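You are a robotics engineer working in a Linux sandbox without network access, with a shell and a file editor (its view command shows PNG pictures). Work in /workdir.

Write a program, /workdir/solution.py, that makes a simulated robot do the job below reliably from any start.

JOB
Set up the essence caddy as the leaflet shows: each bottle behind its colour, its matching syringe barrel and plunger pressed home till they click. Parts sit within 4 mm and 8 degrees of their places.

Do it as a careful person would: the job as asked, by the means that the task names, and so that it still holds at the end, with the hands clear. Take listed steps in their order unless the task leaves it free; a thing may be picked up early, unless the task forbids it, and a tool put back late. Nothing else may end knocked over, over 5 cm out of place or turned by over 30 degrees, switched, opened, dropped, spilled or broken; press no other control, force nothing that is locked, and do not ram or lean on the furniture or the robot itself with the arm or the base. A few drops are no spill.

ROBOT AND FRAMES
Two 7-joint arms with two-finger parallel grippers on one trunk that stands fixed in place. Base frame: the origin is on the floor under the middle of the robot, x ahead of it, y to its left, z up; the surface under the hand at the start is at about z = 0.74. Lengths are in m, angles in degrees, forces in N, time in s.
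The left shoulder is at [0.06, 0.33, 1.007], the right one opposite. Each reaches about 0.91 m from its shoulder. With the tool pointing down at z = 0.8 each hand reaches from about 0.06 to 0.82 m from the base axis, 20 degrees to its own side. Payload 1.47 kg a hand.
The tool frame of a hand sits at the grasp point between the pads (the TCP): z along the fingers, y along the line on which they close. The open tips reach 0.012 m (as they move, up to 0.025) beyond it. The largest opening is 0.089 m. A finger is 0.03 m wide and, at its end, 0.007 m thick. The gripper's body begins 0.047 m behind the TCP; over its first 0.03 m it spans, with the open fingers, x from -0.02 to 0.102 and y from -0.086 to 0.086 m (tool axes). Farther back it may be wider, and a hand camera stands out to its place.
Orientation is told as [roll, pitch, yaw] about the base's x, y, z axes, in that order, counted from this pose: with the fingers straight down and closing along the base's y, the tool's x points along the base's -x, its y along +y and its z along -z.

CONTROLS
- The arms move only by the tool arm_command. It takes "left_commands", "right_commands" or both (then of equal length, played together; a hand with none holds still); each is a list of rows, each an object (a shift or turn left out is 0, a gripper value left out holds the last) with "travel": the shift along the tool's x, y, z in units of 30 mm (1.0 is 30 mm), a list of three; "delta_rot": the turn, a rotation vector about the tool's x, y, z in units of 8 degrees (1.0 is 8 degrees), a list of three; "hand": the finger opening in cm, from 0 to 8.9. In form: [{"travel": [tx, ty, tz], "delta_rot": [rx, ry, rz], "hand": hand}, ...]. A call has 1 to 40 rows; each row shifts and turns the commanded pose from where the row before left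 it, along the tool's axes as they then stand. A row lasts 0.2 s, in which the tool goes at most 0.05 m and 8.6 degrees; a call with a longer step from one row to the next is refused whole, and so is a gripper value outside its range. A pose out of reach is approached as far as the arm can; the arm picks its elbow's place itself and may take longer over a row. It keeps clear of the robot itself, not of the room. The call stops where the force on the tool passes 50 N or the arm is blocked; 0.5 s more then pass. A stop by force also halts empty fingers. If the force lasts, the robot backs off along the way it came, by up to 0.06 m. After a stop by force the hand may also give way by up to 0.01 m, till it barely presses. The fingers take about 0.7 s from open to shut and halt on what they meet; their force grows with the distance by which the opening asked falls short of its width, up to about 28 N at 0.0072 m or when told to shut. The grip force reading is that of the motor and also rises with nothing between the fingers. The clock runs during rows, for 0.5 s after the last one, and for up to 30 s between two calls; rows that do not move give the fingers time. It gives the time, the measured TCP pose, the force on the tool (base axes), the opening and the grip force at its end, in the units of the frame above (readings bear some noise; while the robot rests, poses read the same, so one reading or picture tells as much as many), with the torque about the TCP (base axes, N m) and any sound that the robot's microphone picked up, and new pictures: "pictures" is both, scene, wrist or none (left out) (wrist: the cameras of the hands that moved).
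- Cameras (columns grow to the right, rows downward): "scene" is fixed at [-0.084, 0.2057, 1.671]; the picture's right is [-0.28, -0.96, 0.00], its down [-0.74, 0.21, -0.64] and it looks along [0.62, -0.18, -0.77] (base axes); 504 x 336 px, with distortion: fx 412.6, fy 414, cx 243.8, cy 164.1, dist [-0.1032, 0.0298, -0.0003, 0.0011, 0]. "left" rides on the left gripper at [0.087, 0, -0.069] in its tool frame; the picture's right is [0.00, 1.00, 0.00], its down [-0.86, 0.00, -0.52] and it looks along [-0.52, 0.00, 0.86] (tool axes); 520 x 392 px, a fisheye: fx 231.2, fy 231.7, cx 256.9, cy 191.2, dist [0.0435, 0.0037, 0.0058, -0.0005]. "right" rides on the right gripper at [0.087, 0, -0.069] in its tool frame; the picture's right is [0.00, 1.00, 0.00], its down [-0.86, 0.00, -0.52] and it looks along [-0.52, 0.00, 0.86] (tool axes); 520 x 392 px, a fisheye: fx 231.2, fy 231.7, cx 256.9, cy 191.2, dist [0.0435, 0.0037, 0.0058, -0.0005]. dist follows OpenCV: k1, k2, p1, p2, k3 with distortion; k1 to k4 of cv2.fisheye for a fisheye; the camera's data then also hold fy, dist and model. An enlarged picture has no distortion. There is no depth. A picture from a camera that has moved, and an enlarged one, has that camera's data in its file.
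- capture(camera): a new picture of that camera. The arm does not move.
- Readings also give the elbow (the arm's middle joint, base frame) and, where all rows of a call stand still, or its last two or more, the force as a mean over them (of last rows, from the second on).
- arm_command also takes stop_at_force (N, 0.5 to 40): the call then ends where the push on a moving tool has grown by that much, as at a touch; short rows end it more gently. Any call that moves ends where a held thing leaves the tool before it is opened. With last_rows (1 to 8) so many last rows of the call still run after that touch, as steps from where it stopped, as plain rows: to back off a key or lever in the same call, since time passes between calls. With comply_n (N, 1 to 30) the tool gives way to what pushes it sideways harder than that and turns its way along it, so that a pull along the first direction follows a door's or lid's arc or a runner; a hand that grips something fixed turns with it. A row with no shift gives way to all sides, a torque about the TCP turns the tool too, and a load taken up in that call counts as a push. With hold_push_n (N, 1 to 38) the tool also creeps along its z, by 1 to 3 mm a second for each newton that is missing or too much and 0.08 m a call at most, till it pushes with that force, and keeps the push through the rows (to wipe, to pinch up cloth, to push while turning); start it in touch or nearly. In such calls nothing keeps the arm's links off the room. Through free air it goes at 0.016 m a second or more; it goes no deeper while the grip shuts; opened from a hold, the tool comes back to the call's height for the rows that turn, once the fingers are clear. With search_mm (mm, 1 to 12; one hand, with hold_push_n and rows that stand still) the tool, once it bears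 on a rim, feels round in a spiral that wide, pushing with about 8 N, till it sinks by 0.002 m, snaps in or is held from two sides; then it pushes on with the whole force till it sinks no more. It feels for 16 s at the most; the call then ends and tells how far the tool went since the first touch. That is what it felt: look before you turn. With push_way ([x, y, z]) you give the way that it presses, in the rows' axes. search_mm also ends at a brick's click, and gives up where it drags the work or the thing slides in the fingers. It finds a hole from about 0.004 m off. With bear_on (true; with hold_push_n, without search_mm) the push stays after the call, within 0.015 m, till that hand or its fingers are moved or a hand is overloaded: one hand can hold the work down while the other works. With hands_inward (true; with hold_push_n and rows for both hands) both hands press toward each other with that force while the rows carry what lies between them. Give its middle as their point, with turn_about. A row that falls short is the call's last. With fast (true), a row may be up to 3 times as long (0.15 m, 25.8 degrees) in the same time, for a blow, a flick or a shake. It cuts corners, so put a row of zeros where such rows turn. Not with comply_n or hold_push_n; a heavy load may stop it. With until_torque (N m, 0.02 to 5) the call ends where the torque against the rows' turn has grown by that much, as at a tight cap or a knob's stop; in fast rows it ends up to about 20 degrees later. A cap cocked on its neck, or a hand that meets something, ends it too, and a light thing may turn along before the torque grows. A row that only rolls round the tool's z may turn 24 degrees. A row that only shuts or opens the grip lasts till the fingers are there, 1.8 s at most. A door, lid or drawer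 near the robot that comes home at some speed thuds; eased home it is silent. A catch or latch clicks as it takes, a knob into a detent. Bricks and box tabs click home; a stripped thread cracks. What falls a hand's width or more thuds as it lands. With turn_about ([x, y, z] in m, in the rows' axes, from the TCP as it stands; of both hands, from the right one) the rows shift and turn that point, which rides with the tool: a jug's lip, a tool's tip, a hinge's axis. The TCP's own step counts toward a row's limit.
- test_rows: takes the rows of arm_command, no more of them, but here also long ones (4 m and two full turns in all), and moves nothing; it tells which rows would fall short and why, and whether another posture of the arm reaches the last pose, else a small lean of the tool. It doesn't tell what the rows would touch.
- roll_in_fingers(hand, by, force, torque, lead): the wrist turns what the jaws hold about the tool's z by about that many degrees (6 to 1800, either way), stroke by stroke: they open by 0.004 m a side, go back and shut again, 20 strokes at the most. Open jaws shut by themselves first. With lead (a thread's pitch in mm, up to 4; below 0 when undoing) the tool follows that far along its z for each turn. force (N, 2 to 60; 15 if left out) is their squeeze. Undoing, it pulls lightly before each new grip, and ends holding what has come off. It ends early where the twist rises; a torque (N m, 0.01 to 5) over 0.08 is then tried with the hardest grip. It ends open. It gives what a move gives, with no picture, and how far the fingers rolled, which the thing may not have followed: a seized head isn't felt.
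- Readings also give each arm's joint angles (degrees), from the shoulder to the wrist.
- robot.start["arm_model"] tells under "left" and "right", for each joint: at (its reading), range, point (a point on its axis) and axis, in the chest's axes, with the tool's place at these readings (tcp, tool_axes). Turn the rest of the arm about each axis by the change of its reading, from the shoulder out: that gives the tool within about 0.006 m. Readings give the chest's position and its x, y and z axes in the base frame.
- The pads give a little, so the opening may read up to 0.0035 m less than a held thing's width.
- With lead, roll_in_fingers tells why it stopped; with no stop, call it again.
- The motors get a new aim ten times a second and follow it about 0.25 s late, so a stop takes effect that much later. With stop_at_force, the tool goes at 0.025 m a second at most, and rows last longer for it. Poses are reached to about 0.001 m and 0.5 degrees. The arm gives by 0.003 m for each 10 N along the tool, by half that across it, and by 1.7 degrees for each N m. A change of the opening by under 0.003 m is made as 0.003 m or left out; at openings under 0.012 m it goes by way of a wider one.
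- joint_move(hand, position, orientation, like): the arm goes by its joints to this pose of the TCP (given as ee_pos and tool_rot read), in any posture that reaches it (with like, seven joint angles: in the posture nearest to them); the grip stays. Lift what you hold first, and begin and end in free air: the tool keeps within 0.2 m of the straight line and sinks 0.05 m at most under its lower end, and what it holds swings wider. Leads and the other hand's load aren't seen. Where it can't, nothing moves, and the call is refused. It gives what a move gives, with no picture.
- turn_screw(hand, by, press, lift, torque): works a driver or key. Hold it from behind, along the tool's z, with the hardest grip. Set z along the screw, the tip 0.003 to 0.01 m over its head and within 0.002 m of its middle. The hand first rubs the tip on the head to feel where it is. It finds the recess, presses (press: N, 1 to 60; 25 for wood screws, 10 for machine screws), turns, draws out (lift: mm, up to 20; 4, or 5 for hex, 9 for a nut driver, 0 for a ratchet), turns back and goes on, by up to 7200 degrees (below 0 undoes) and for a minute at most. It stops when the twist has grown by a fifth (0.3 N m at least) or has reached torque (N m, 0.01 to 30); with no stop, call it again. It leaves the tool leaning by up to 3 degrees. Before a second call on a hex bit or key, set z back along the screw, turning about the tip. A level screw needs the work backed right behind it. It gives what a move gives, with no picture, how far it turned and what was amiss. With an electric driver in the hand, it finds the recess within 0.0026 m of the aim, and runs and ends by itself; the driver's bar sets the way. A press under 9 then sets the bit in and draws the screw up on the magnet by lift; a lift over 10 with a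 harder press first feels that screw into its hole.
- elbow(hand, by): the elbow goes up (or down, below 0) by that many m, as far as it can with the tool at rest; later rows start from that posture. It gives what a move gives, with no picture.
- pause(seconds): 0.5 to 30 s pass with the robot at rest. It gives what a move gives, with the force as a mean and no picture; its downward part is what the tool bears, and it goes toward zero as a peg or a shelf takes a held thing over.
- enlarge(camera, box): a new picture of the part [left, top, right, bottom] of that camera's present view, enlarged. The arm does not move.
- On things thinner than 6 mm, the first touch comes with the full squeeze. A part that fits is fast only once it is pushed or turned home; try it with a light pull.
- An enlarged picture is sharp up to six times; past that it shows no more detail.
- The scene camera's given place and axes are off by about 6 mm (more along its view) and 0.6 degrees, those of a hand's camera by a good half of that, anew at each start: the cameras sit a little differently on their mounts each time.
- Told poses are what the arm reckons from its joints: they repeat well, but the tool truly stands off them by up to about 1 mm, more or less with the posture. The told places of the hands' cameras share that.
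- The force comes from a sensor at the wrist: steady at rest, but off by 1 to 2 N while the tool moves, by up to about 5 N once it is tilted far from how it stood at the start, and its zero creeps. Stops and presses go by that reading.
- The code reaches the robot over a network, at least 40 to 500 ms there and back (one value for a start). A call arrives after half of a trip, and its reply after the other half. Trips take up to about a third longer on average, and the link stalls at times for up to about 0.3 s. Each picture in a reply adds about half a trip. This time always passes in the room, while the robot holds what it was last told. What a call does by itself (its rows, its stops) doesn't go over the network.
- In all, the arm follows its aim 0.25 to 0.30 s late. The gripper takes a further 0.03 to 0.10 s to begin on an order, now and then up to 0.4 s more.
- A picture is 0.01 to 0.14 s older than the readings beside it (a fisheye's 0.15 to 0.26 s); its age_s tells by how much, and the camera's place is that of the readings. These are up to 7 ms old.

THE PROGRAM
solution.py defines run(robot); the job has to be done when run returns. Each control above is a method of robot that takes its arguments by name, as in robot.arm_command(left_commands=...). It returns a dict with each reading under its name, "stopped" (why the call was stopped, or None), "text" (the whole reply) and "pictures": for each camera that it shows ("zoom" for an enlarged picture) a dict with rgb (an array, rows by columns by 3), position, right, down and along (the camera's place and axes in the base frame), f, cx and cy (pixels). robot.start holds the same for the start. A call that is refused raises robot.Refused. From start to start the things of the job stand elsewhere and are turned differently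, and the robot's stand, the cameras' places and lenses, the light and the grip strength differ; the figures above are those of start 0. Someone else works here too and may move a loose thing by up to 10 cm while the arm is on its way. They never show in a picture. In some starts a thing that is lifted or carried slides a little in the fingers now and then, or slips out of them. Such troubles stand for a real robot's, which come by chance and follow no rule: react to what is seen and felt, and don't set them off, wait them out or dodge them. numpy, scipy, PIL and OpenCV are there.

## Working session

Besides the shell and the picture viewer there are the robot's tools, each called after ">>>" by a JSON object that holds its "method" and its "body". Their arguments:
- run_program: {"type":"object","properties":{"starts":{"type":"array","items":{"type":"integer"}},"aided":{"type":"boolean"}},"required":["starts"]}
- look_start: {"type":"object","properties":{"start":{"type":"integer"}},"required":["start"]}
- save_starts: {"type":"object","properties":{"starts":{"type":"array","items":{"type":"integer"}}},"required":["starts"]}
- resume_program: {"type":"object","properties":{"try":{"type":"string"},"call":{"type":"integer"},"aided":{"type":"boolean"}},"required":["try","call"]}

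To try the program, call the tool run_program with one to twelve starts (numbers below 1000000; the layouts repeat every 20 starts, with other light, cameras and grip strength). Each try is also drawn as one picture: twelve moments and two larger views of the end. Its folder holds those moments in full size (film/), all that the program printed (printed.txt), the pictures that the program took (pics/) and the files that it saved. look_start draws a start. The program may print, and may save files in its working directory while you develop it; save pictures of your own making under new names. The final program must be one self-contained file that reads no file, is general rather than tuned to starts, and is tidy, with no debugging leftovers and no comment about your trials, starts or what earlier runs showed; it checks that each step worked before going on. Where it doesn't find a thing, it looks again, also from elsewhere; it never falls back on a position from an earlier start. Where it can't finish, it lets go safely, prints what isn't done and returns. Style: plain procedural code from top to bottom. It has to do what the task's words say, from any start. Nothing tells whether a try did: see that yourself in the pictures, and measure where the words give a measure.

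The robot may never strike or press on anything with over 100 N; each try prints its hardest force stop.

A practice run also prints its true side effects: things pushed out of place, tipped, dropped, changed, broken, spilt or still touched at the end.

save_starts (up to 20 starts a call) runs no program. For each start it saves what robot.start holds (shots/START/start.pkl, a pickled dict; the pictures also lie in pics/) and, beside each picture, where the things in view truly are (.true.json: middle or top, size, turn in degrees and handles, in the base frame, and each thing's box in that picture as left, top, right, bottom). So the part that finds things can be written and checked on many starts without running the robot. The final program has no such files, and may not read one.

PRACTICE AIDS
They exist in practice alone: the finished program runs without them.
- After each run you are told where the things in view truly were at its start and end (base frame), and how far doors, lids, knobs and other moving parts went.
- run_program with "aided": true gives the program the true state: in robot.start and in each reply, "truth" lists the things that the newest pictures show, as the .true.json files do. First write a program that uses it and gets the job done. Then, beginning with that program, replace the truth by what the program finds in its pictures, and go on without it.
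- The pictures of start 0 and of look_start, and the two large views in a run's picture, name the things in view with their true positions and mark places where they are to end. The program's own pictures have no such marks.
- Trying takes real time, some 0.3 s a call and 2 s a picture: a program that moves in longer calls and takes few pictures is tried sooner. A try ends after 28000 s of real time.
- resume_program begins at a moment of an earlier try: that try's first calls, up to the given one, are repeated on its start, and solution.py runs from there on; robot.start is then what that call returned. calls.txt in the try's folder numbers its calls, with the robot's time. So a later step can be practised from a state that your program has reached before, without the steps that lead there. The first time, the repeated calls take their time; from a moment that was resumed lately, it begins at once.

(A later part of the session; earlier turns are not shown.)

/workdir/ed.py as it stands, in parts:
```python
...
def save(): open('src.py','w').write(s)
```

```bash
cd /workdir && for d in runs/024_start64 runs/024_start68; do echo == $d; grep -E "DROPPED|fallen |plan|grip|FAILED|trial|set down|clicked|TROUBLE|Trace|END" $d/log.txt | cut -c1-170 | sed -n '10,75p'; done
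```

```text
== runs/024_start64
239.3 #117 grip ('bottle', 'blue') 0.0444 27.7 [-3.2, 4.5, 16.2, 144.8, -2.7, 30.9, 4.9]
242.9 #118 FAILED ('bottle', 'blue') holds False 0.0384 foot [0.4425 0.2396 0.7816] from [0.4427 0.24   0.74  ]
263.3 #131 plan ('bottle', 'blue') cost 4.9 [0.038 0.004] [-10.   0.  -0.] [-70.   0.  -0.]
284.5 #141 grip ('bottle', 'blue') 0.044 27.6 [-5.3, 4.5, 16.6, 144.7, -1.7, 31.1, 2.6]
298.6 #145   trial (0, 0, 0) held ('bottle', 'blue') ERR [ 1.2  0.  -0.2] true tilt 1 seen 1 [8.4, 13.9, 28.7, 125.0, -10.0, 43.1, -26.4]
306.2 #147   set down 0.7481 [-0.3, -0.1, 0.1]
317.2 #154 plan ('bottle', 'orange') cost 5.2 [0.038 0.004] [-20.   0.  -0.] [-70.   0.  -0.]
339.5 #164 grip ('bottle', 'orange') 0.0444 27.4 [-10.9, -5.6, 10.2, 156.8, 2.9, 28.6, -23.4]
356.5 #169   trial (0, 0, 0) held ('bottle', 'orange') ERR [ 0.7  0.4 -0.1] true tilt 1 seen 1 [5.5, 10.4, 22.6, 128.8, -6.3, 41.6, -37.6]
363.9 #171   set down 0.7481 [-0.1, -0.2, -0.2]
377.8 #178 plan ('barrel', 'orange') cost 4.3 [0.    0.004] [-20.   0.  20.] [50.  0. 20.]
399.0 #189 grip ('barrel', 'orange') 0.0304 27.3 [27.0, 0.1, 4.4, 142.1, -33.0, 29.3, 79.3]
406.8 #193 TROUBLE None thud [([0.4008, 0.3801, 1.0797], 0.0888, [-0.2, -0.1, -0.2]), ([0.4593, -0.0422, 0.9855], 0.0512, [0.3, 0.6, -0.5])]
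411.4 #196 DROPPED ('barrel', 'orange') [0.46, -0.043, 0.82] 0 [0.77, 0.87]
411.4 #196 FAILED ('barrel', 'orange') holds False 0.0224 foot [ 0.4597 -0.0418  0.8819] from [ 0.4545 -0.1244  0.746 ]
441.4 #211 fallen ('barrel', 'orange') 0.59 ERR [-0.4 -0.9  1.5] true tilt 0 seen 0 settled ERR [-0.3 -0.9  0. ] true tilt 0
441.4 #211 plan ('barrel', 'orange') cost 1.9 [0.    0.004] [-20.   0.  15.] [50.  0. 15.]
464.1 #220 grip ('barrel', 'orange') 0.03 27.2 [18.8, 7.2, 21.4, 127.4, -24.4, 40.9, 78.3]
475.3 #227   trial (0, 0, 0) held ('barrel', 'orange') ERR [-0.  -0.1 -4.5] true tilt 1 seen 0 [25.4, 16.5, 24.0, 103.5, -8.4, 46.4, 2.5]
490.4 #234   set down 0.8278 [0.0, 0.5, 3.4]
503.1 #241 plan ('barrel', 'blue') cost 6.1 [0.    0.004] [-10.   0.  15.] [40.  0. 15.]
522.0 #251 grip ('barrel', 'blue') 0.0264 27.8 [1.8, -7.9, 16.7, 153.9, -14.0, 20.8, 41.1]
529.7 #255 TROUBLE None thud [([0.4011, 0.3801, 1.0798], 0.0888, [-0.5, -0.2, -0.2]), ([0.443, -0.0869, 0.9732], 0.0472, [-0.1, 0.3, -0.5])]
534.5 #258 DROPPED ('barrel', 'blue') [0.445, -0.086, 0.784] 0 [0.74, 0.828]
534.5 #258 FAILED ('barrel', 'blue') holds False 0.0184 foot [ 0.4437 -0.0867  0.8806] from [ 0.441  -0.2153  0.746 ]
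551.6 #269 plan ('barrel', 'blue') cost 1.4 [0.    0.004] [70.  0. 15.] [40.  0. 15.]
571.4 #279 grip ('barrel', 'blue') 0.026 27.2 [30.7, 3.2, -0.3, 140.5, 20.9, 26.4, -57.5]
581.7 #286   trial (0, 0, 0) held ('barrel', 'blue') ERR [-1.2 -1.4  5.6] true tilt 0 seen 0 [28.8, 4.2, 16.2, 120.2, -4.1, 41.0, 7.7]
595.4 #293   set down 0.8374 [0.0, 0.7, 4.3]
608.3 #300 plan ('barrel', 'red') cost 3.6 [0.    0.004] [-20.   0.  20.] [40.  0. 20.]
630.3 #312 grip ('barrel', 'red') 0.0232 27.3 [3.5, -0.3, 20.9, 148.8, -40.2, 21.6, 80.6]
641.4 #319   trial (0, 0, 0) held ('barrel', 'red') ERR [ 0.  -0.2  0.3] true tilt 1 seen 0 [34.4, -8.7, 6.0, 139.9, 1.7, 28.6, -1.2]
654.2 #325   set down 0.8313 [0.1, 1.2, 2.7]
666.6 #332 plan ('plunger', 'orange') cost 5.6 [0.    0.004] [60.  0. 15.] [50.  0. 15.]
686.7 #343 grip ('plunger', 'orange') 0.0252 27.4 [32.3, -0.1, -21.7, 140.2, 21.8, 32.0, -67.6]
696.1 #348 TROUBLE None thud, thud [([0.4011, 0.3801, 1.0798], 0.0888, [-0.5, 0.0, -0.4]), ([0.4889, -0.1859, 1.0048], 0.0168, [-0.5, 0.5, -0.7])]
699.1 #350 DROPPED ('plunger', 'orange') [-0.17, -0.921, 0.011] 88 [-0.007, 0.03]
699.1 #350 FAILED ('plunger', 'orange') holds False 0.0168 foot [ 0.4898 -0.1852  0.8947] from [ 0.4929 -0.2235  0.746 ]
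731.0 #367 fallen ('plunger', 'orange') 0.39 ERR [  39.2 1031.9  714.3] true tilt 88 seen 23 settled ERR [  39.2 1031.9  714.3] true tilt 88 seen 23
750.4 #373 fallen ('plunger', 'orange') 0.40 ERR [  47.7 1040.5  703.4] true tilt 88 seen 17 settled ERR [  47.7 1040.5  703.4] true tilt 88 seen 17
769.6 #379 fallen ('plunger', 'orange') 0.38 ERR [   9.1 1042.9  742.5] true tilt 88 seen 20 settled ERR [   9.1 1042.9  742.5] true tilt 88 seen 20
803.7 #391 fallen ('plunger', 'orange') 0.39 ERR [   8.7 1041.5  743.1] true tilt 88 seen 19 settled ERR [   8.7 1041.5  743.1] true tilt 88 seen 19
826.8 #397 fallen ('plunger', 'orange') 0.40 ERR [  38.7 1022.8  712.2] true tilt 88 seen 18 settled ERR [  38.7 1022.8  712.2] true tilt 88 seen 18
849.2 #403 fallen ('plunger', 'orange') 0.39 ERR [  37.1 1027.3  724.6] true tilt 88 seen 20 settled ERR [  37.1 1027.3  724.6] true tilt 88 seen 20
881.8 #418 fallen ('plunger', 'orange') 0.38 ERR [  38.9 1032.4  714.2] true tilt 88 seen 23 settled ERR [  38.9 1032.4  714.2] true tilt 88 seen 23
901.3 #424 fallen ('plunger', 'orange') 0.37 ERR [  26.3 1002.3  713.3] true tilt 88 seen 20 settled ERR [  26.3 1002.3  713.3] true tilt 88 seen 20
920.1 #430 fallen ('plunger', 'orange') 0.39 ERR [-14.1 727.5 804.1] true tilt 88 seen 44 settled ERR [-14.1 727.5 804.1] true tilt 88 seen 44
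958.8 #442 fallen ('plunger', 'orange') 0.40 ERR [  31.4 1034.8  752.4] true tilt 88 seen 167 settled ERR [  31.4 1034.8  752.4] true tilt 88 seen 167
984.6 #448 fallen ('plunger', 'orange') 0.40 ERR [  41.6 1036.7  715. ] true tilt 88 seen 16 settled ERR [  41.6 1036.7  715. ] true tilt 88 seen 16
1008.1 #454 fallen ('plunger', 'orange') 0.41 ERR [  41.7 1037.   714.8] true tilt 88 seen 16 settled ERR [  41.7 1037.   714.8] true tilt 88 seen 16
1042.1 #469 fallen ('plunger', 'orange') 0.37 ERR [  32.4 1016.   719.7] true tilt 88 seen 11 settled ERR [  32.4 1016.   719.7] true tilt 88 seen 11
1064.1 #475 fallen ('plunger', 'orange') 0.38 ERR [  40.5 1037.2  723.9] true tilt 88 seen 15 settled ERR [  40.5 1037.2  723.9] true tilt 88 seen 15
1085.5 #481 fallen ('plunger', 'orange') 0.39 ERR [  14.5 1027.6  818.4] true tilt 88 seen 16 settled ERR [  14.5 1027.6  818.4] true tilt 88 seen 16
1121.1 #493 fallen ('plunger', 'orange') 0.38 ERR [  11.5 1023.8  804.2] true tilt 88 seen 17 settled ERR [  11.5 1023.8  804.2] true tilt 88 seen 17
1143.9 #499 fallen ('plunger', 'orange') 0.41 ERR [  31.3 1031.   753.3] true tilt 88 seen 163 settled ERR [  31.3 1031.   753.3] true tilt 88 seen 163
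1170.6 #505 fallen ('plunger', 'orange') 0.41 ERR [  42.2 1035.9  709.8] true tilt 88 seen 15 settled ERR [  42.2 1035.9  709.8] true tilt 88 seen 15
1204.8 #520 fallen ('plunger', 'orange') 0.38 ERR [  8.2 990.1 783.6] true tilt 88 seen 62 settled ERR [  8.2 990.1 783.6] true tilt 88 seen 62
1224.4 #526 fallen ('plunger', 'orange') 0.39 ERR [  32.2 1015.6  704.2] true tilt 88 seen 12 settled ERR [  32.2 1015.6  704.2] true tilt 88 seen 12
1245.1 #532 fallen ('plunger', 'orange') 0.41 ERR [  15.1 1029.7  817.5] true tilt 88 seen 17 settled ERR [  15.1 1029.7  817.5] true tilt 88 seen 17
1282.0 #544 fallen ('plunger', 'orange') 0.39 ERR [  19.4 1035.9  804.4] true tilt 88 seen 30 settled ERR [  19.4 1035.9  804.4] true tilt 88 seen 30
1305.4 #550 fallen ('plunger', 'orange') 0.40 ERR [  33.2 1035.6  751.4] true tilt 88 seen 165 settled ERR [  33.2 1035.6  751.4] true tilt 88 seen 165
1331.0 #556 fallen ('plunger', 'orange') 0.38 ERR [-34.4 725.4 813.2] true tilt 88 seen 8 settled ERR [-34.4 725.4 813.2] true tilt 88 seen 8
1344.5 #559 END calls 559 pictures 182 lowest elbow 1.176 real 1281
== runs/024_start68
231.7 #128 grip ('bottle', 'orange') 0.0444 22.6 [-25.2, 15.5, 17.5, 130.2, -7.5, 35.0, 7.8]
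235.7 #130 TROUBLE stopped in row 5 (left hand): the held thing left the tool; the commanded pose is now the measured one thud [([0.5376, 0.2283, 0.8939], 0.0353, [-0.1, 
235.7 #130 GO FAILED left [0.544 0.177 0.894] [10. -0. 25.] off [-6.  51.4 -0.2] [10. -0. 19.] [-15.0, -0.6, 28.5, 136.8, -16.0, 26.9, 37.0]
242.0 #134 DROPPED ('bottle', 'orange') [0.591, 0.348, 0.762] 91 [0.739, 0.786]
242.0 #134 FAILED ('bottle', 'orange') holds False 0.0357 foot [0.5542 0.2314 0.8427] from [0.5171 0.3903 0.74  ]
276.7 #153 fallen ('bottle', 'orange') 0.69 ERR [ 0.3 -1.   0.8] true tilt 91 seen 89 settled ERR [ 0.3 -1.   0.5] true tilt 91 seen 90
276.7 #153 plan ('bottle', 'orange') cost 45.4 [0.032 0.012] [ 37.   0. -30.] [20.  0. 60.]
299.5 #158 grip ('bottle', 'orange') 0.0441 22.4 [-17.5, 51.3, 13.0, 74.3, 4.7, 81.8, 28.6]
330.2 #163   trial (0, 0, 0) held ('bottle', 'orange') ERR [ 1.4  0.7 -0.1] true tilt 0 seen 0 [34.3, 33.4, 19.3, 108.7, -90.2, 63.3, 133.7]
351.7 #176   set down 0.7493 [0.0, 0.5, -1.2]
364.4 #183 plan ('barrel', 'orange') cost 3.9 [0.    0.004] [-40.   0.  10.] [30.  0. 10.]
380.9 #192 grip ('barrel', 'orange') 0.0308 22.0 [27.2, 10.8, 0.9, 125.5, -14.6, 41.1, 78.8]
388.3 #196 TROUBLE None thud [([0.4002, 0.3788, 1.0812], 0.0889, [-0.1, 0.1, 0.1]), ([0.5364, -0.0722, 0.9859], 0.0522, [-0.7, 0.1, -0.2])]
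392.9 #199 DROPPED ('barrel', 'orange') [0.533, -0.094, 0.78] 39 [0.728, 0.833]
392.9 #199 FAILED ('barrel', 'orange') holds False 0.0227 foot [ 0.5369 -0.0721  0.8814] from [ 0.5043 -0.1239  0.746 ]
421.4 #216 fallen ('barrel', 'orange') 0.71 ERR [-0.3 -2.2  2.1] true tilt 39 seen 38 settled ERR [-0.3 -2.2  2.1] true tilt 39 seen 38
421.4 #216 plan ('barrel', 'orange') cost 38.8 [0.065 0.012] [-97.  18.   6.] [30.  0. 40.]
449.7 #221 grip ('barrel', 'orange') 0.0206 22.1 [16.0, 24.6, 14.5, 121.6, -45.2, 30.5, 165.4]
459.6 #225 FAILED ('barrel', 'orange') holds True 0.0206 foot [ 0.5403 -0.0382  0.9317] from [ 0.5489 -0.0696  0.743 ]
471.8 #230   trial (0, 0, 0) held ('barrel', 'orange') ERR [ 0.2 -1.   1.5] true tilt 42 seen 38 [8.9, 18.2, 23.2, 121.3, -39.2, 37.2, 159.0]
495.7 #243   set down 0.7447 [1.1, 1.6, 2.3]
529.8 #261 fallen ('barrel', 'orange') 0.75 ERR [-0.4 -1.7  2.2] true tilt 40 seen 39 settled ERR [-0.4 -1.7  2.2] true tilt 40 seen 39
529.8 #261 plan ('barrel', 'orange') cost 39.1 [0.065 0.012] [-96.  18.  -5.] [30.  0. 30.]
590.5 #284 fallen ('barrel', 'orange') 0.62 ERR [-0.6 -1.6  1.6] true tilt 39 seen 39 settled ERR [-0.6 -1.6  1.6] true tilt 39 seen 39
590.5 #284 plan ('barrel', 'orange') cost 39.6 [0.065 0.004] [-103.   12.    3.] [30.  0. 40.]
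648.5 #306 fallen ('barrel', 'orange') 0.75 ERR [-0.5 -2.   0.8] true tilt 40 seen 39 settled ERR [-0.5 -2.   0.8] true tilt 40 seen 39
648.5 #306 plan ('barrel', 'orange') cost 39.8 [0.065 0.012] [-96.  18.  -5.] [30.  0. 30.]
685.7 #315 END calls 315 pictures 80 lowest elbow 1.15 real 613
```

```bash
cd /workdir && cat sv.py; python3 sv.py runs/024_start61 3 0.6 '#127' '#131' '#106' 2>&1 | tail -3; cp a.png v1.png; python3 sv.py runs/024_start62 3 0.6 '#314' '#352' '#209' '#208' | tail -3; cp a.png v2.png; sed -n '/#216 plan/,/#226 /p;/#261 plan/,/#270 /p;/#284 plan/,/#293 /p;/#306 plan/,$p' runs/024_start68/log.txt | cut -c1-200
```

```text
# sv.py run [cols scale] idx... : montage of kept views
import sys,pickle,cv2,numpy as np
from PIL import Image,ImageDraw
V=pickle.load(open('runs/'+sys.argv[1]+'/views.pkl','rb'))
if len(sys.argv)==2:
    for i,v in enumerate(V): print(i,'#%d'%v['call'],v['hand'],v['pic'].get('model','zoom'),[t[:2] for t in v['tags']])
    sys.exit()
cols,sc=int(sys.argv[2]),float(sys.argv[3]); idx=[]
for a in sys.argv[4:]:
    if '-' in a: p,q=a.split('-'); idx+=range(int(p),min(int(q)+1,len(V)))
    elif a.isdigit(): idx.append(int(a))
    elif a[0]=='#': idx+=[i for i,v in enumerate(V) if v['call']==int(a[1:])]
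    else: idx+=[i for i,v in enumerate(V) if any(t[0]==a for t in v['tags'])]
w=int(520*sc); M=Image.new('RGB',(w*cols,w*-(-len(idx)//cols)))
for k,i in enumerate(idx):
    im=Image.fromarray(cv2.imdecode(V[i]['png'],1)); im=im.resize((int(im.width*sc),int(im.height*sc)),Image.LANCZOS)
    M.paste(im,(k%cols*w,k//cols*w)); ImageDraw.Draw(M).text((k%cols*w+3,k//cols*w+3),'%d #%d'%(i,V[i]['call']),fill=(255,255,0))
M.save('a.png')
    V=pickle.load(open('runs/'+sys.argv[1]+'/views.pkl','rb'))
                  ~~~~^^^^^^^^^^^^^^^^^^^^^^^^^^^^^^^^^^^^^^^
FileNotFoundError: [Errno 2] No such file or directory: 'runs/runs/024_start61/views.pkl'
421.4 #216 plan ('barrel', 'orange') cost 38.8 [0.065 0.012] [-97.  18.   6.] [30.  0. 40.]
449.7 #221 grip ('barrel', 'orange') 0.0206 22.1 [16.0, 24.6, 14.5, 121.6, -45.2, 30.5, 165.4]
459.6 #225 spot top ('bottle', 'orange') score 0.41 ERR [ 2.6  0.1 -0. ] true tilt 0
459.6 #225 top ('bottle', 'orange') share 0.14 ERR [ 1.4  1.5 -0. ] true tilt 0
459.6 #225 FAILED ('barrel', 'orange') holds True 0.0206 foot [ 0.5403 -0.0382  0.9317] from [ 0.5489 -0.0696  0.743 ]
471.8 #230   trial (0, 0, 0) held ('barrel', 'orange') ERR [ 0.2 -1.   1.5] true tilt 42 seen 38 [8.9, 18.2, 23.2, 121.3, -39.2, 37.2, 159.0]
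477.8 #231     ! stopped in row 23 (right hand): the force on the tool changed by as much as was asked None
479.3 #232   ease 0.7577 [ 0.4 -2.3  1.1]
480.8 #233   ease 0.7561 [ 0.7 -2.6  1.1]
482.3 #234   ease 0.7534 [ 0.2 -0.9  0.2]
483.8 #235   ease 0.7524 [ 0.4 -0.5  0.6]
485.3 #236   ease 0.7508 [ 0.  -0.1  0.3]
486.7 #237   ease 0.7496 [ 0.  -0.3  0.1]
488.2 #238   ease 0.7481 [0.2 0.1 0.5]
489.7 #239   ease 0.7468 [ 0.  -0.1  0.1]
491.2 #240   ease 0.7457 [ 0.1 -0.3  1.8]
492.7 #241   ease 0.7454 [-0.2 -0.4  4.2]
494.3 #242   ease 0.7449 [-0.6 -0.8  5.6]
495.7 #243   set down 0.7447 [1.1, 1.6, 2.3]
513.4 #253 spot ('barrel', 'orange') 0.39 ERR [-13.4 -29.1  16. ] true tilt 40
515.6 #255 spot top ('barrel', 'orange') score 0.52 ERR [-15.3 -26.   16. ] true tilt 40
515.6 #255 top ('barrel', 'orange') share 0.29 ERR [-14.4 -24.7  16. ] true tilt 40
515.6 #255 fallen? ('barrel', 'orange') 0.73 ERR [ 0.1 -0.7  1.5] true tilt 40 seen 39
529.8 #261 fallen ('barrel', 'orange') 0.75 ERR [-0.4 -1.7  2.2] true tilt 40 seen 39 settled ERR [-0.4 -1.7  2.2] true tilt 40 seen 39
529.8 #261 plan ('barrel', 'orange') cost 39.1 [0.065 0.012] [-96.  18.  -5.] [30.  0. 30.]
529.8 #261 plan ('barrel', 'orange') cost 39.1 [0.065 0.012] [-96.  18.  -5.] [30.  0. 30.]
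558.6 #267     ! stopped in row 33 (right hand): the force on the tool changed by as much as was asked None
558.6 #267     ! stopped in row 33 (right hand): the force on the tool changed by as much as was asked None
575.1 #276 spot ('barrel', 'orange') 0.42 ERR [-15.3 -32.9  16. ] true tilt 39
575.1 #276 spot ('barrel', 'orange') 0.42 ERR [-15.3 -32.9  16. ] true tilt 39
577.5 #278 spot top ('barrel', 'orange') score 0.53 ERR [-15.2 -26.3  16. ] true tilt 39
577.5 #278 spot top ('barrel', 'orange') score 0.53 ERR [-15.2 -26.3  16. ] true tilt 39
577.5 #278 top ('barrel', 'orange') share 0.31 ERR [-14.6 -24.8  16. ] true tilt 39
577.5 #278 top ('barrel', 'orange') share 0.31 ERR [-14.6 -24.8  16. ] true tilt 39
577.5 #278 fallen? ('barrel', 'orange') 0.70 ERR [-1.4 -1.3  2.5] true tilt 39 seen 38
577.5 #278 fallen? ('barrel', 'orange') 0.70 ERR [-1.4 -1.3  2.5] true tilt 39 seen 38
590.5 #284 fallen ('barrel', 'orange') 0.62 ERR [-0.6 -1.6  1.6] true tilt 39 seen 39 settled ERR [-0.6 -1.6  1.6] true tilt 39 seen 39
590.5 #284 fallen ('barrel', 'orange') 0.62 ERR [-0.6 -1.6  1.6] true tilt 39 seen 39 settled ERR [-0.6 -1.6  1.6] true tilt 39 seen 39
590.5 #284 plan ('barrel', 'orange') cost 39.6 [0.065 0.004] [-103.   12.    3.] [30.  0. 40.]
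590.5 #284 plan ('barrel', 'orange') cost 39.6 [0.065 0.004] [-103.   12.    3.] [30.  0. 40.]
590.5 #284 plan ('barrel', 'orange') cost 39.6 [0.065 0.004] [-103.   12.    3.] [30.  0. 40.]
616.7 #289     ! stopped in row 32 (right hand): the force on the tool changed by as much as was asked None
616.7 #289     ! stopped in row 32 (right hand): the force on the tool changed by as much as was asked None
616.7 #289     ! stopped in row 32 (right hand): the force on the tool changed by as much as was asked None
633.1 #298 spot ('barrel', 'orange') 0.33 ERR [-15.7 -35.2  16. ] true tilt 40
633.1 #298 spot ('barrel', 'orange') 0.33 ERR [-15.7 -35.2  16. ] true tilt 40
633.1 #298 spot ('barrel', 'orange') 0.33 ERR [-15.7 -35.2  16. ] true tilt 40
635.5 #300 spot top ('barrel', 'orange') score 0.51 ERR [-15.1 -27.6  16. ] true tilt 40
635.5 #300 spot top ('barrel', 'orange') score 0.51 ERR [-15.1 -27.6  16. ] true tilt 40
635.5 #300 spot top ('barrel', 'orange') score 0.51 ERR [-15.1 -27.6  16. ] true tilt 40
635.5 #300 top ('barrel', 'orange') share 0.30 ERR [-14.3 -26.1  16. ] true tilt 40
635.5 #300 top ('barrel', 'orange') share 0.30 ERR [-14.3 -26.1  16. ] true tilt 40
635.5 #300 top ('barrel', 'orange') share 0.30 ERR [-14.3 -26.1  16. ] true tilt 40
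635.5 #300 fallen? ('barrel', 'orange') 0.70 ERR [-0.5 -2.3  0.3] true tilt 40 seen 39
635.5 #300 fallen? ('barrel', 'orange') 0.70 ERR [-0.5 -2.3  0.3] true tilt 40 seen 39
635.5 #300 fallen? ('barrel', 'orange') 0.70 ERR [-0.5 -2.3  0.3] true tilt 40 seen 39
648.5 #306 fallen ('barrel', 'orange') 0.75 ERR [-0.5 -2.   0.8] true tilt 40 seen 39 settled ERR [-0.5 -2.   0.8] true tilt 40 seen 39
648.5 #306 fallen ('barrel', 'orange') 0.75 ERR [-0.5 -2.   0.8] true tilt 40 seen 39 settled ERR [-0.5 -2.   0.8] true tilt 40 seen 39
648.5 #306 fallen ('barrel', 'orange') 0.75 ERR [-0.5 -2.   0.8] true tilt 40 seen 39 settled ERR [-0.5 -2.   0.8] true tilt 40 seen 39
648.5 #306 plan ('barrel', 'orange') cost 39.8 [0.065 0.012] [-96.  18.  -5.] [30.  0. 30.]
648.5 #306 plan ('barrel', 'orange') cost 39.8 [0.065 0.012] [-96.  18.  -5.] [30.  0. 30.]
648.5 #306 plan ('barrel', 'orange') cost 39.8 [0.065 0.012] [-96.  18.  -5.] [30.  0. 30.]
648.5 #306 plan ('barrel', 'orange') cost 39.8 [0.065 0.012] [-96.  18.  -5.] [30.  0. 30.]
673.7 #310     ! stopped in row 33 (right hand): the force on the tool changed by as much as was asked None
673.7 #310     ! stopped in row 33 (right hand): the force on the tool changed by as much as was asked None
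673.7 #310     ! stopped in row 33 (right hand): the force on the tool changed by as much as was asked None
673.7 #310     ! stopped in row 33 (right hand): the force on the tool changed by as much as was asked None
685.7 #315 END calls 315 pictures 80 lowest elbow 1.15 real 613
685.7 #315 END calls 315 pictures 80 lowest elbow 1.15 real 613
685.7 #315 END calls 315 pictures 80 lowest elbow 1.15 real 613
685.7 #315 END calls 315 pictures 80 lowest elbow 1.15 real 613Traceback (most recent call last):
  File "/workdir/sv.py", line 4, in <module>
    V=pickle.load(open('runs/'+sys.argv[1]+'/views.pkl','rb'))
                  ~~~~^^^^^^^^^^^^^^^^^^^^^^^^^^^^^^^^^^^^^^^
FileNotFoundError: [Errno 2] No such file or directory: 'runs/runs/024_start62/views.pkl'
```

View /workdir/v1.png

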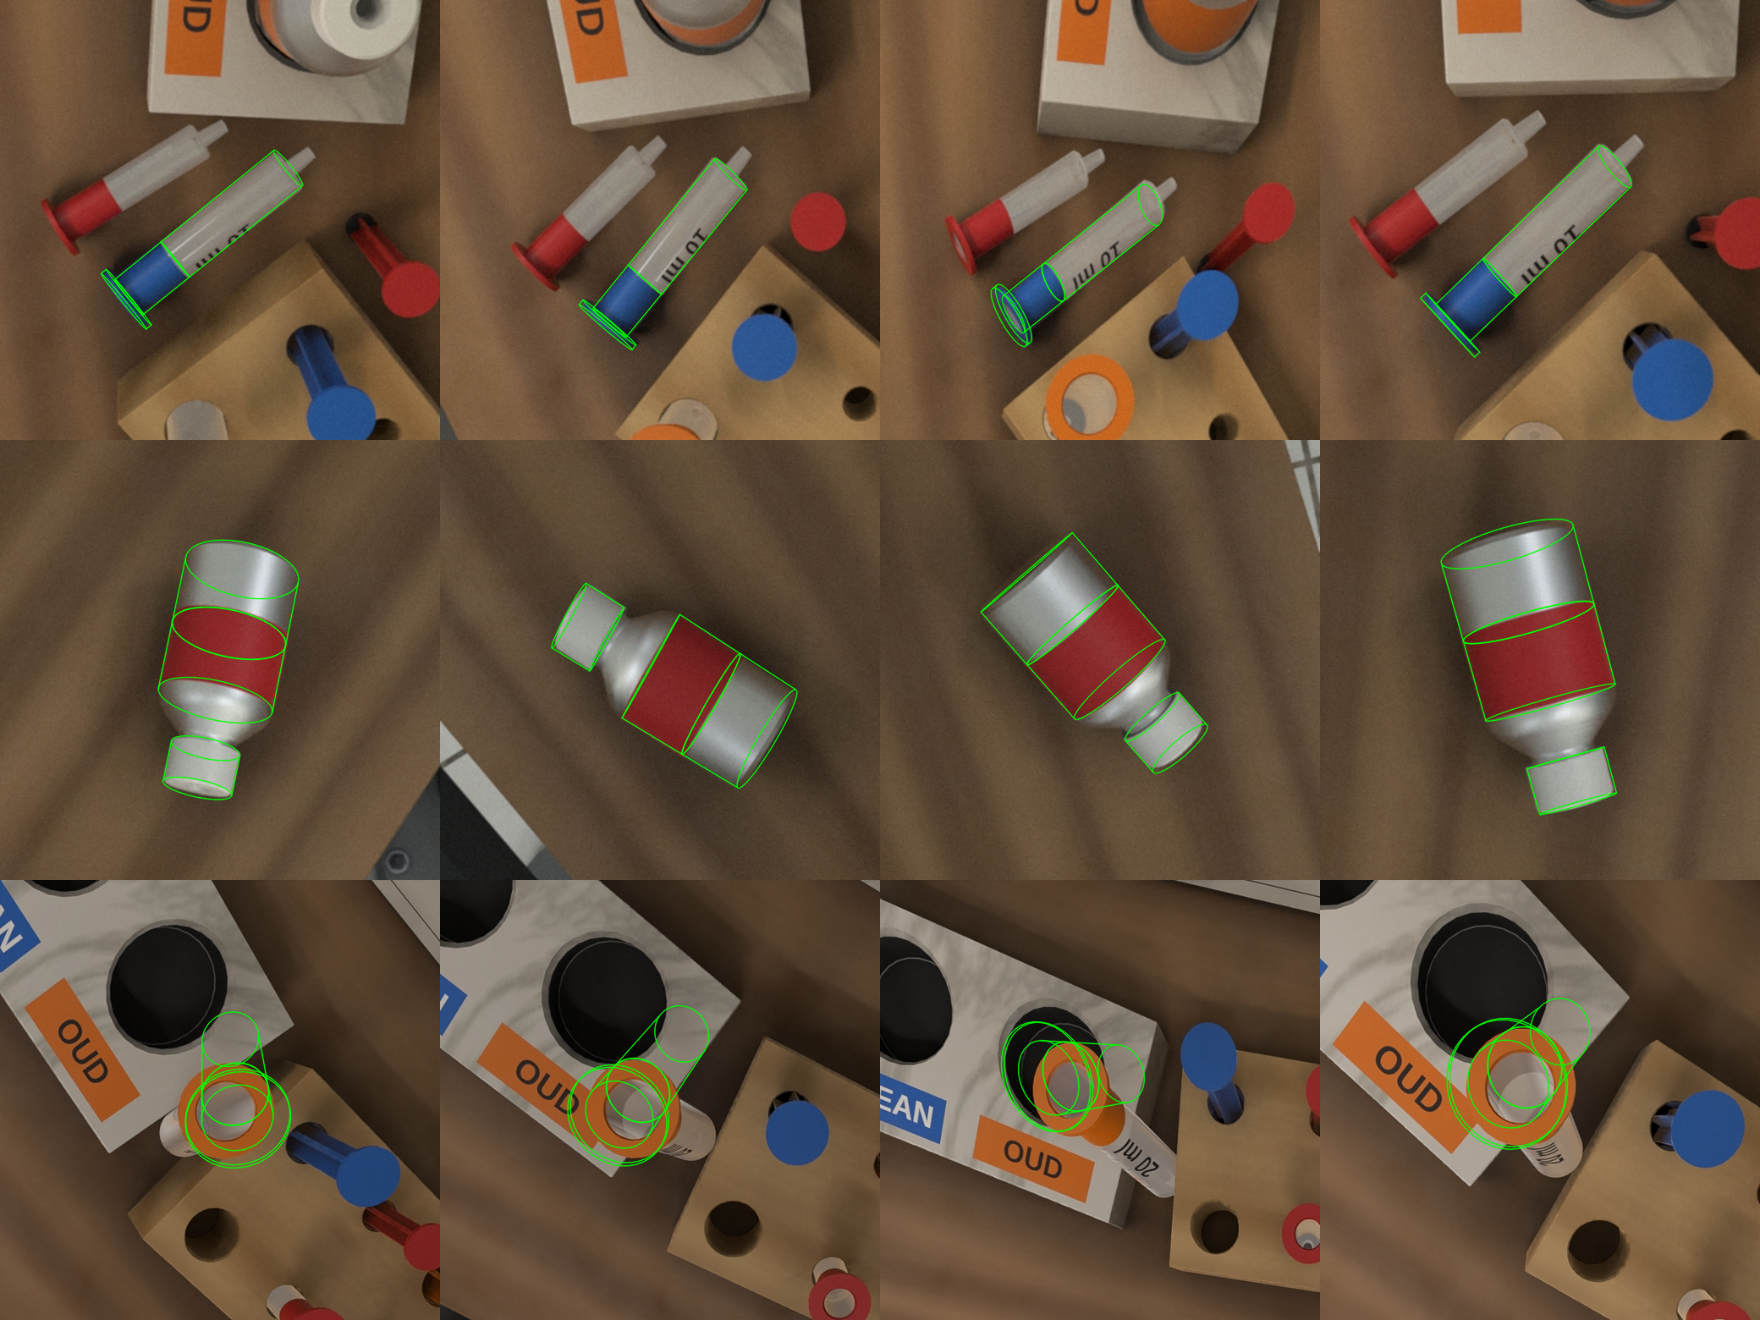

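View /workdir/v2.png

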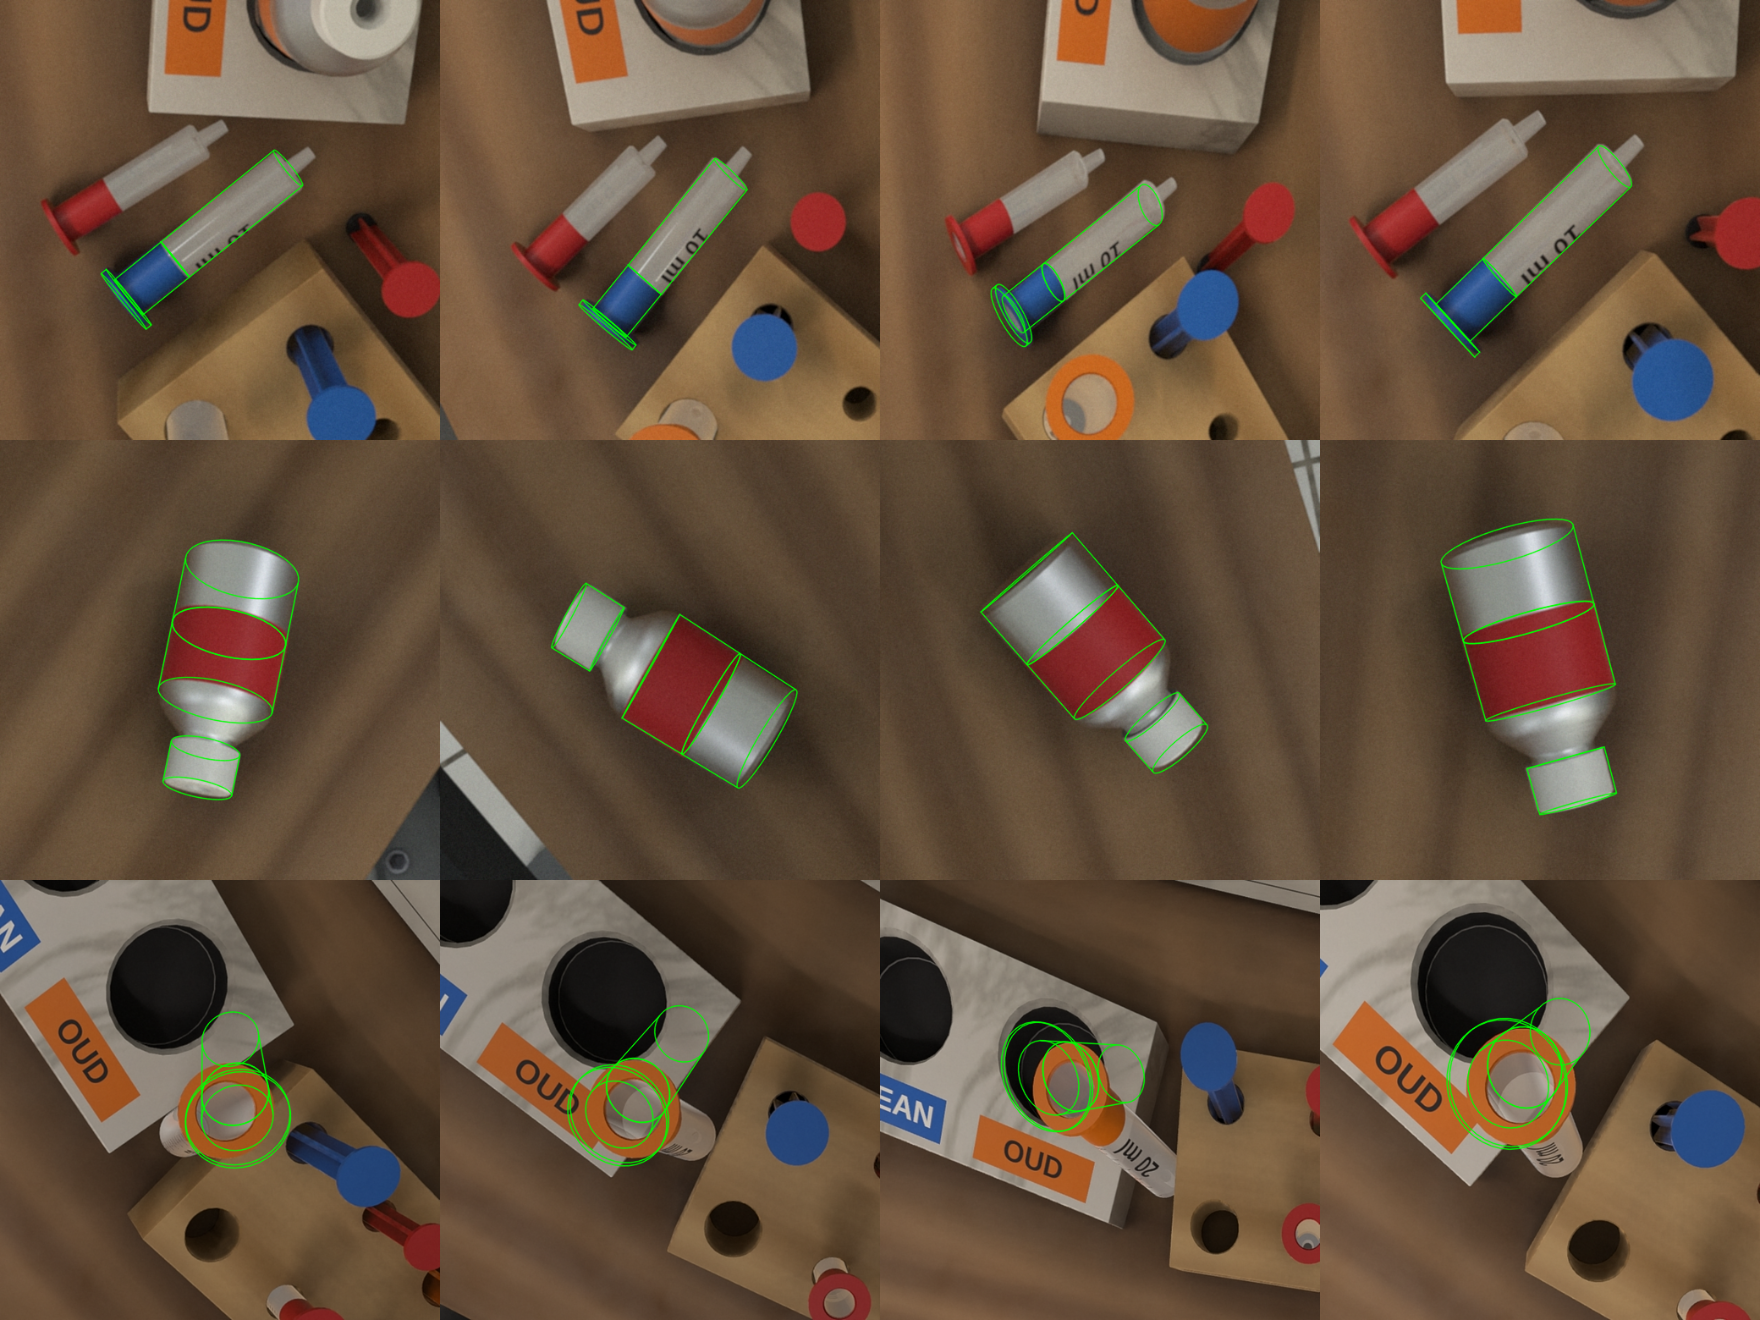

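```bash
cd /workdir && python3 sv.py 024_start61 3 0.6 '#127' '#131' '#106' && cp a.png v1.png; python3 sv.py 024_start62 3 0.6 '#314' '#352' '#208' && cp a.png v2.png; python3 sv.py 024_start68 3 0.6 '#225' '#230' '#281' && python3 -c "
from PIL import Image
ims=[Image.open(f) for f in ('v1.png','v2.png','a.png')]
M=Image.new('RGB',(max(i.width for i in ims),sum(i.height for i in ims)));y=0
for i in ims: M.paste(i,(0,y)); y+=i.height
M.save('a.png'); print(M.size)"
```

```text
(936, 936)
```

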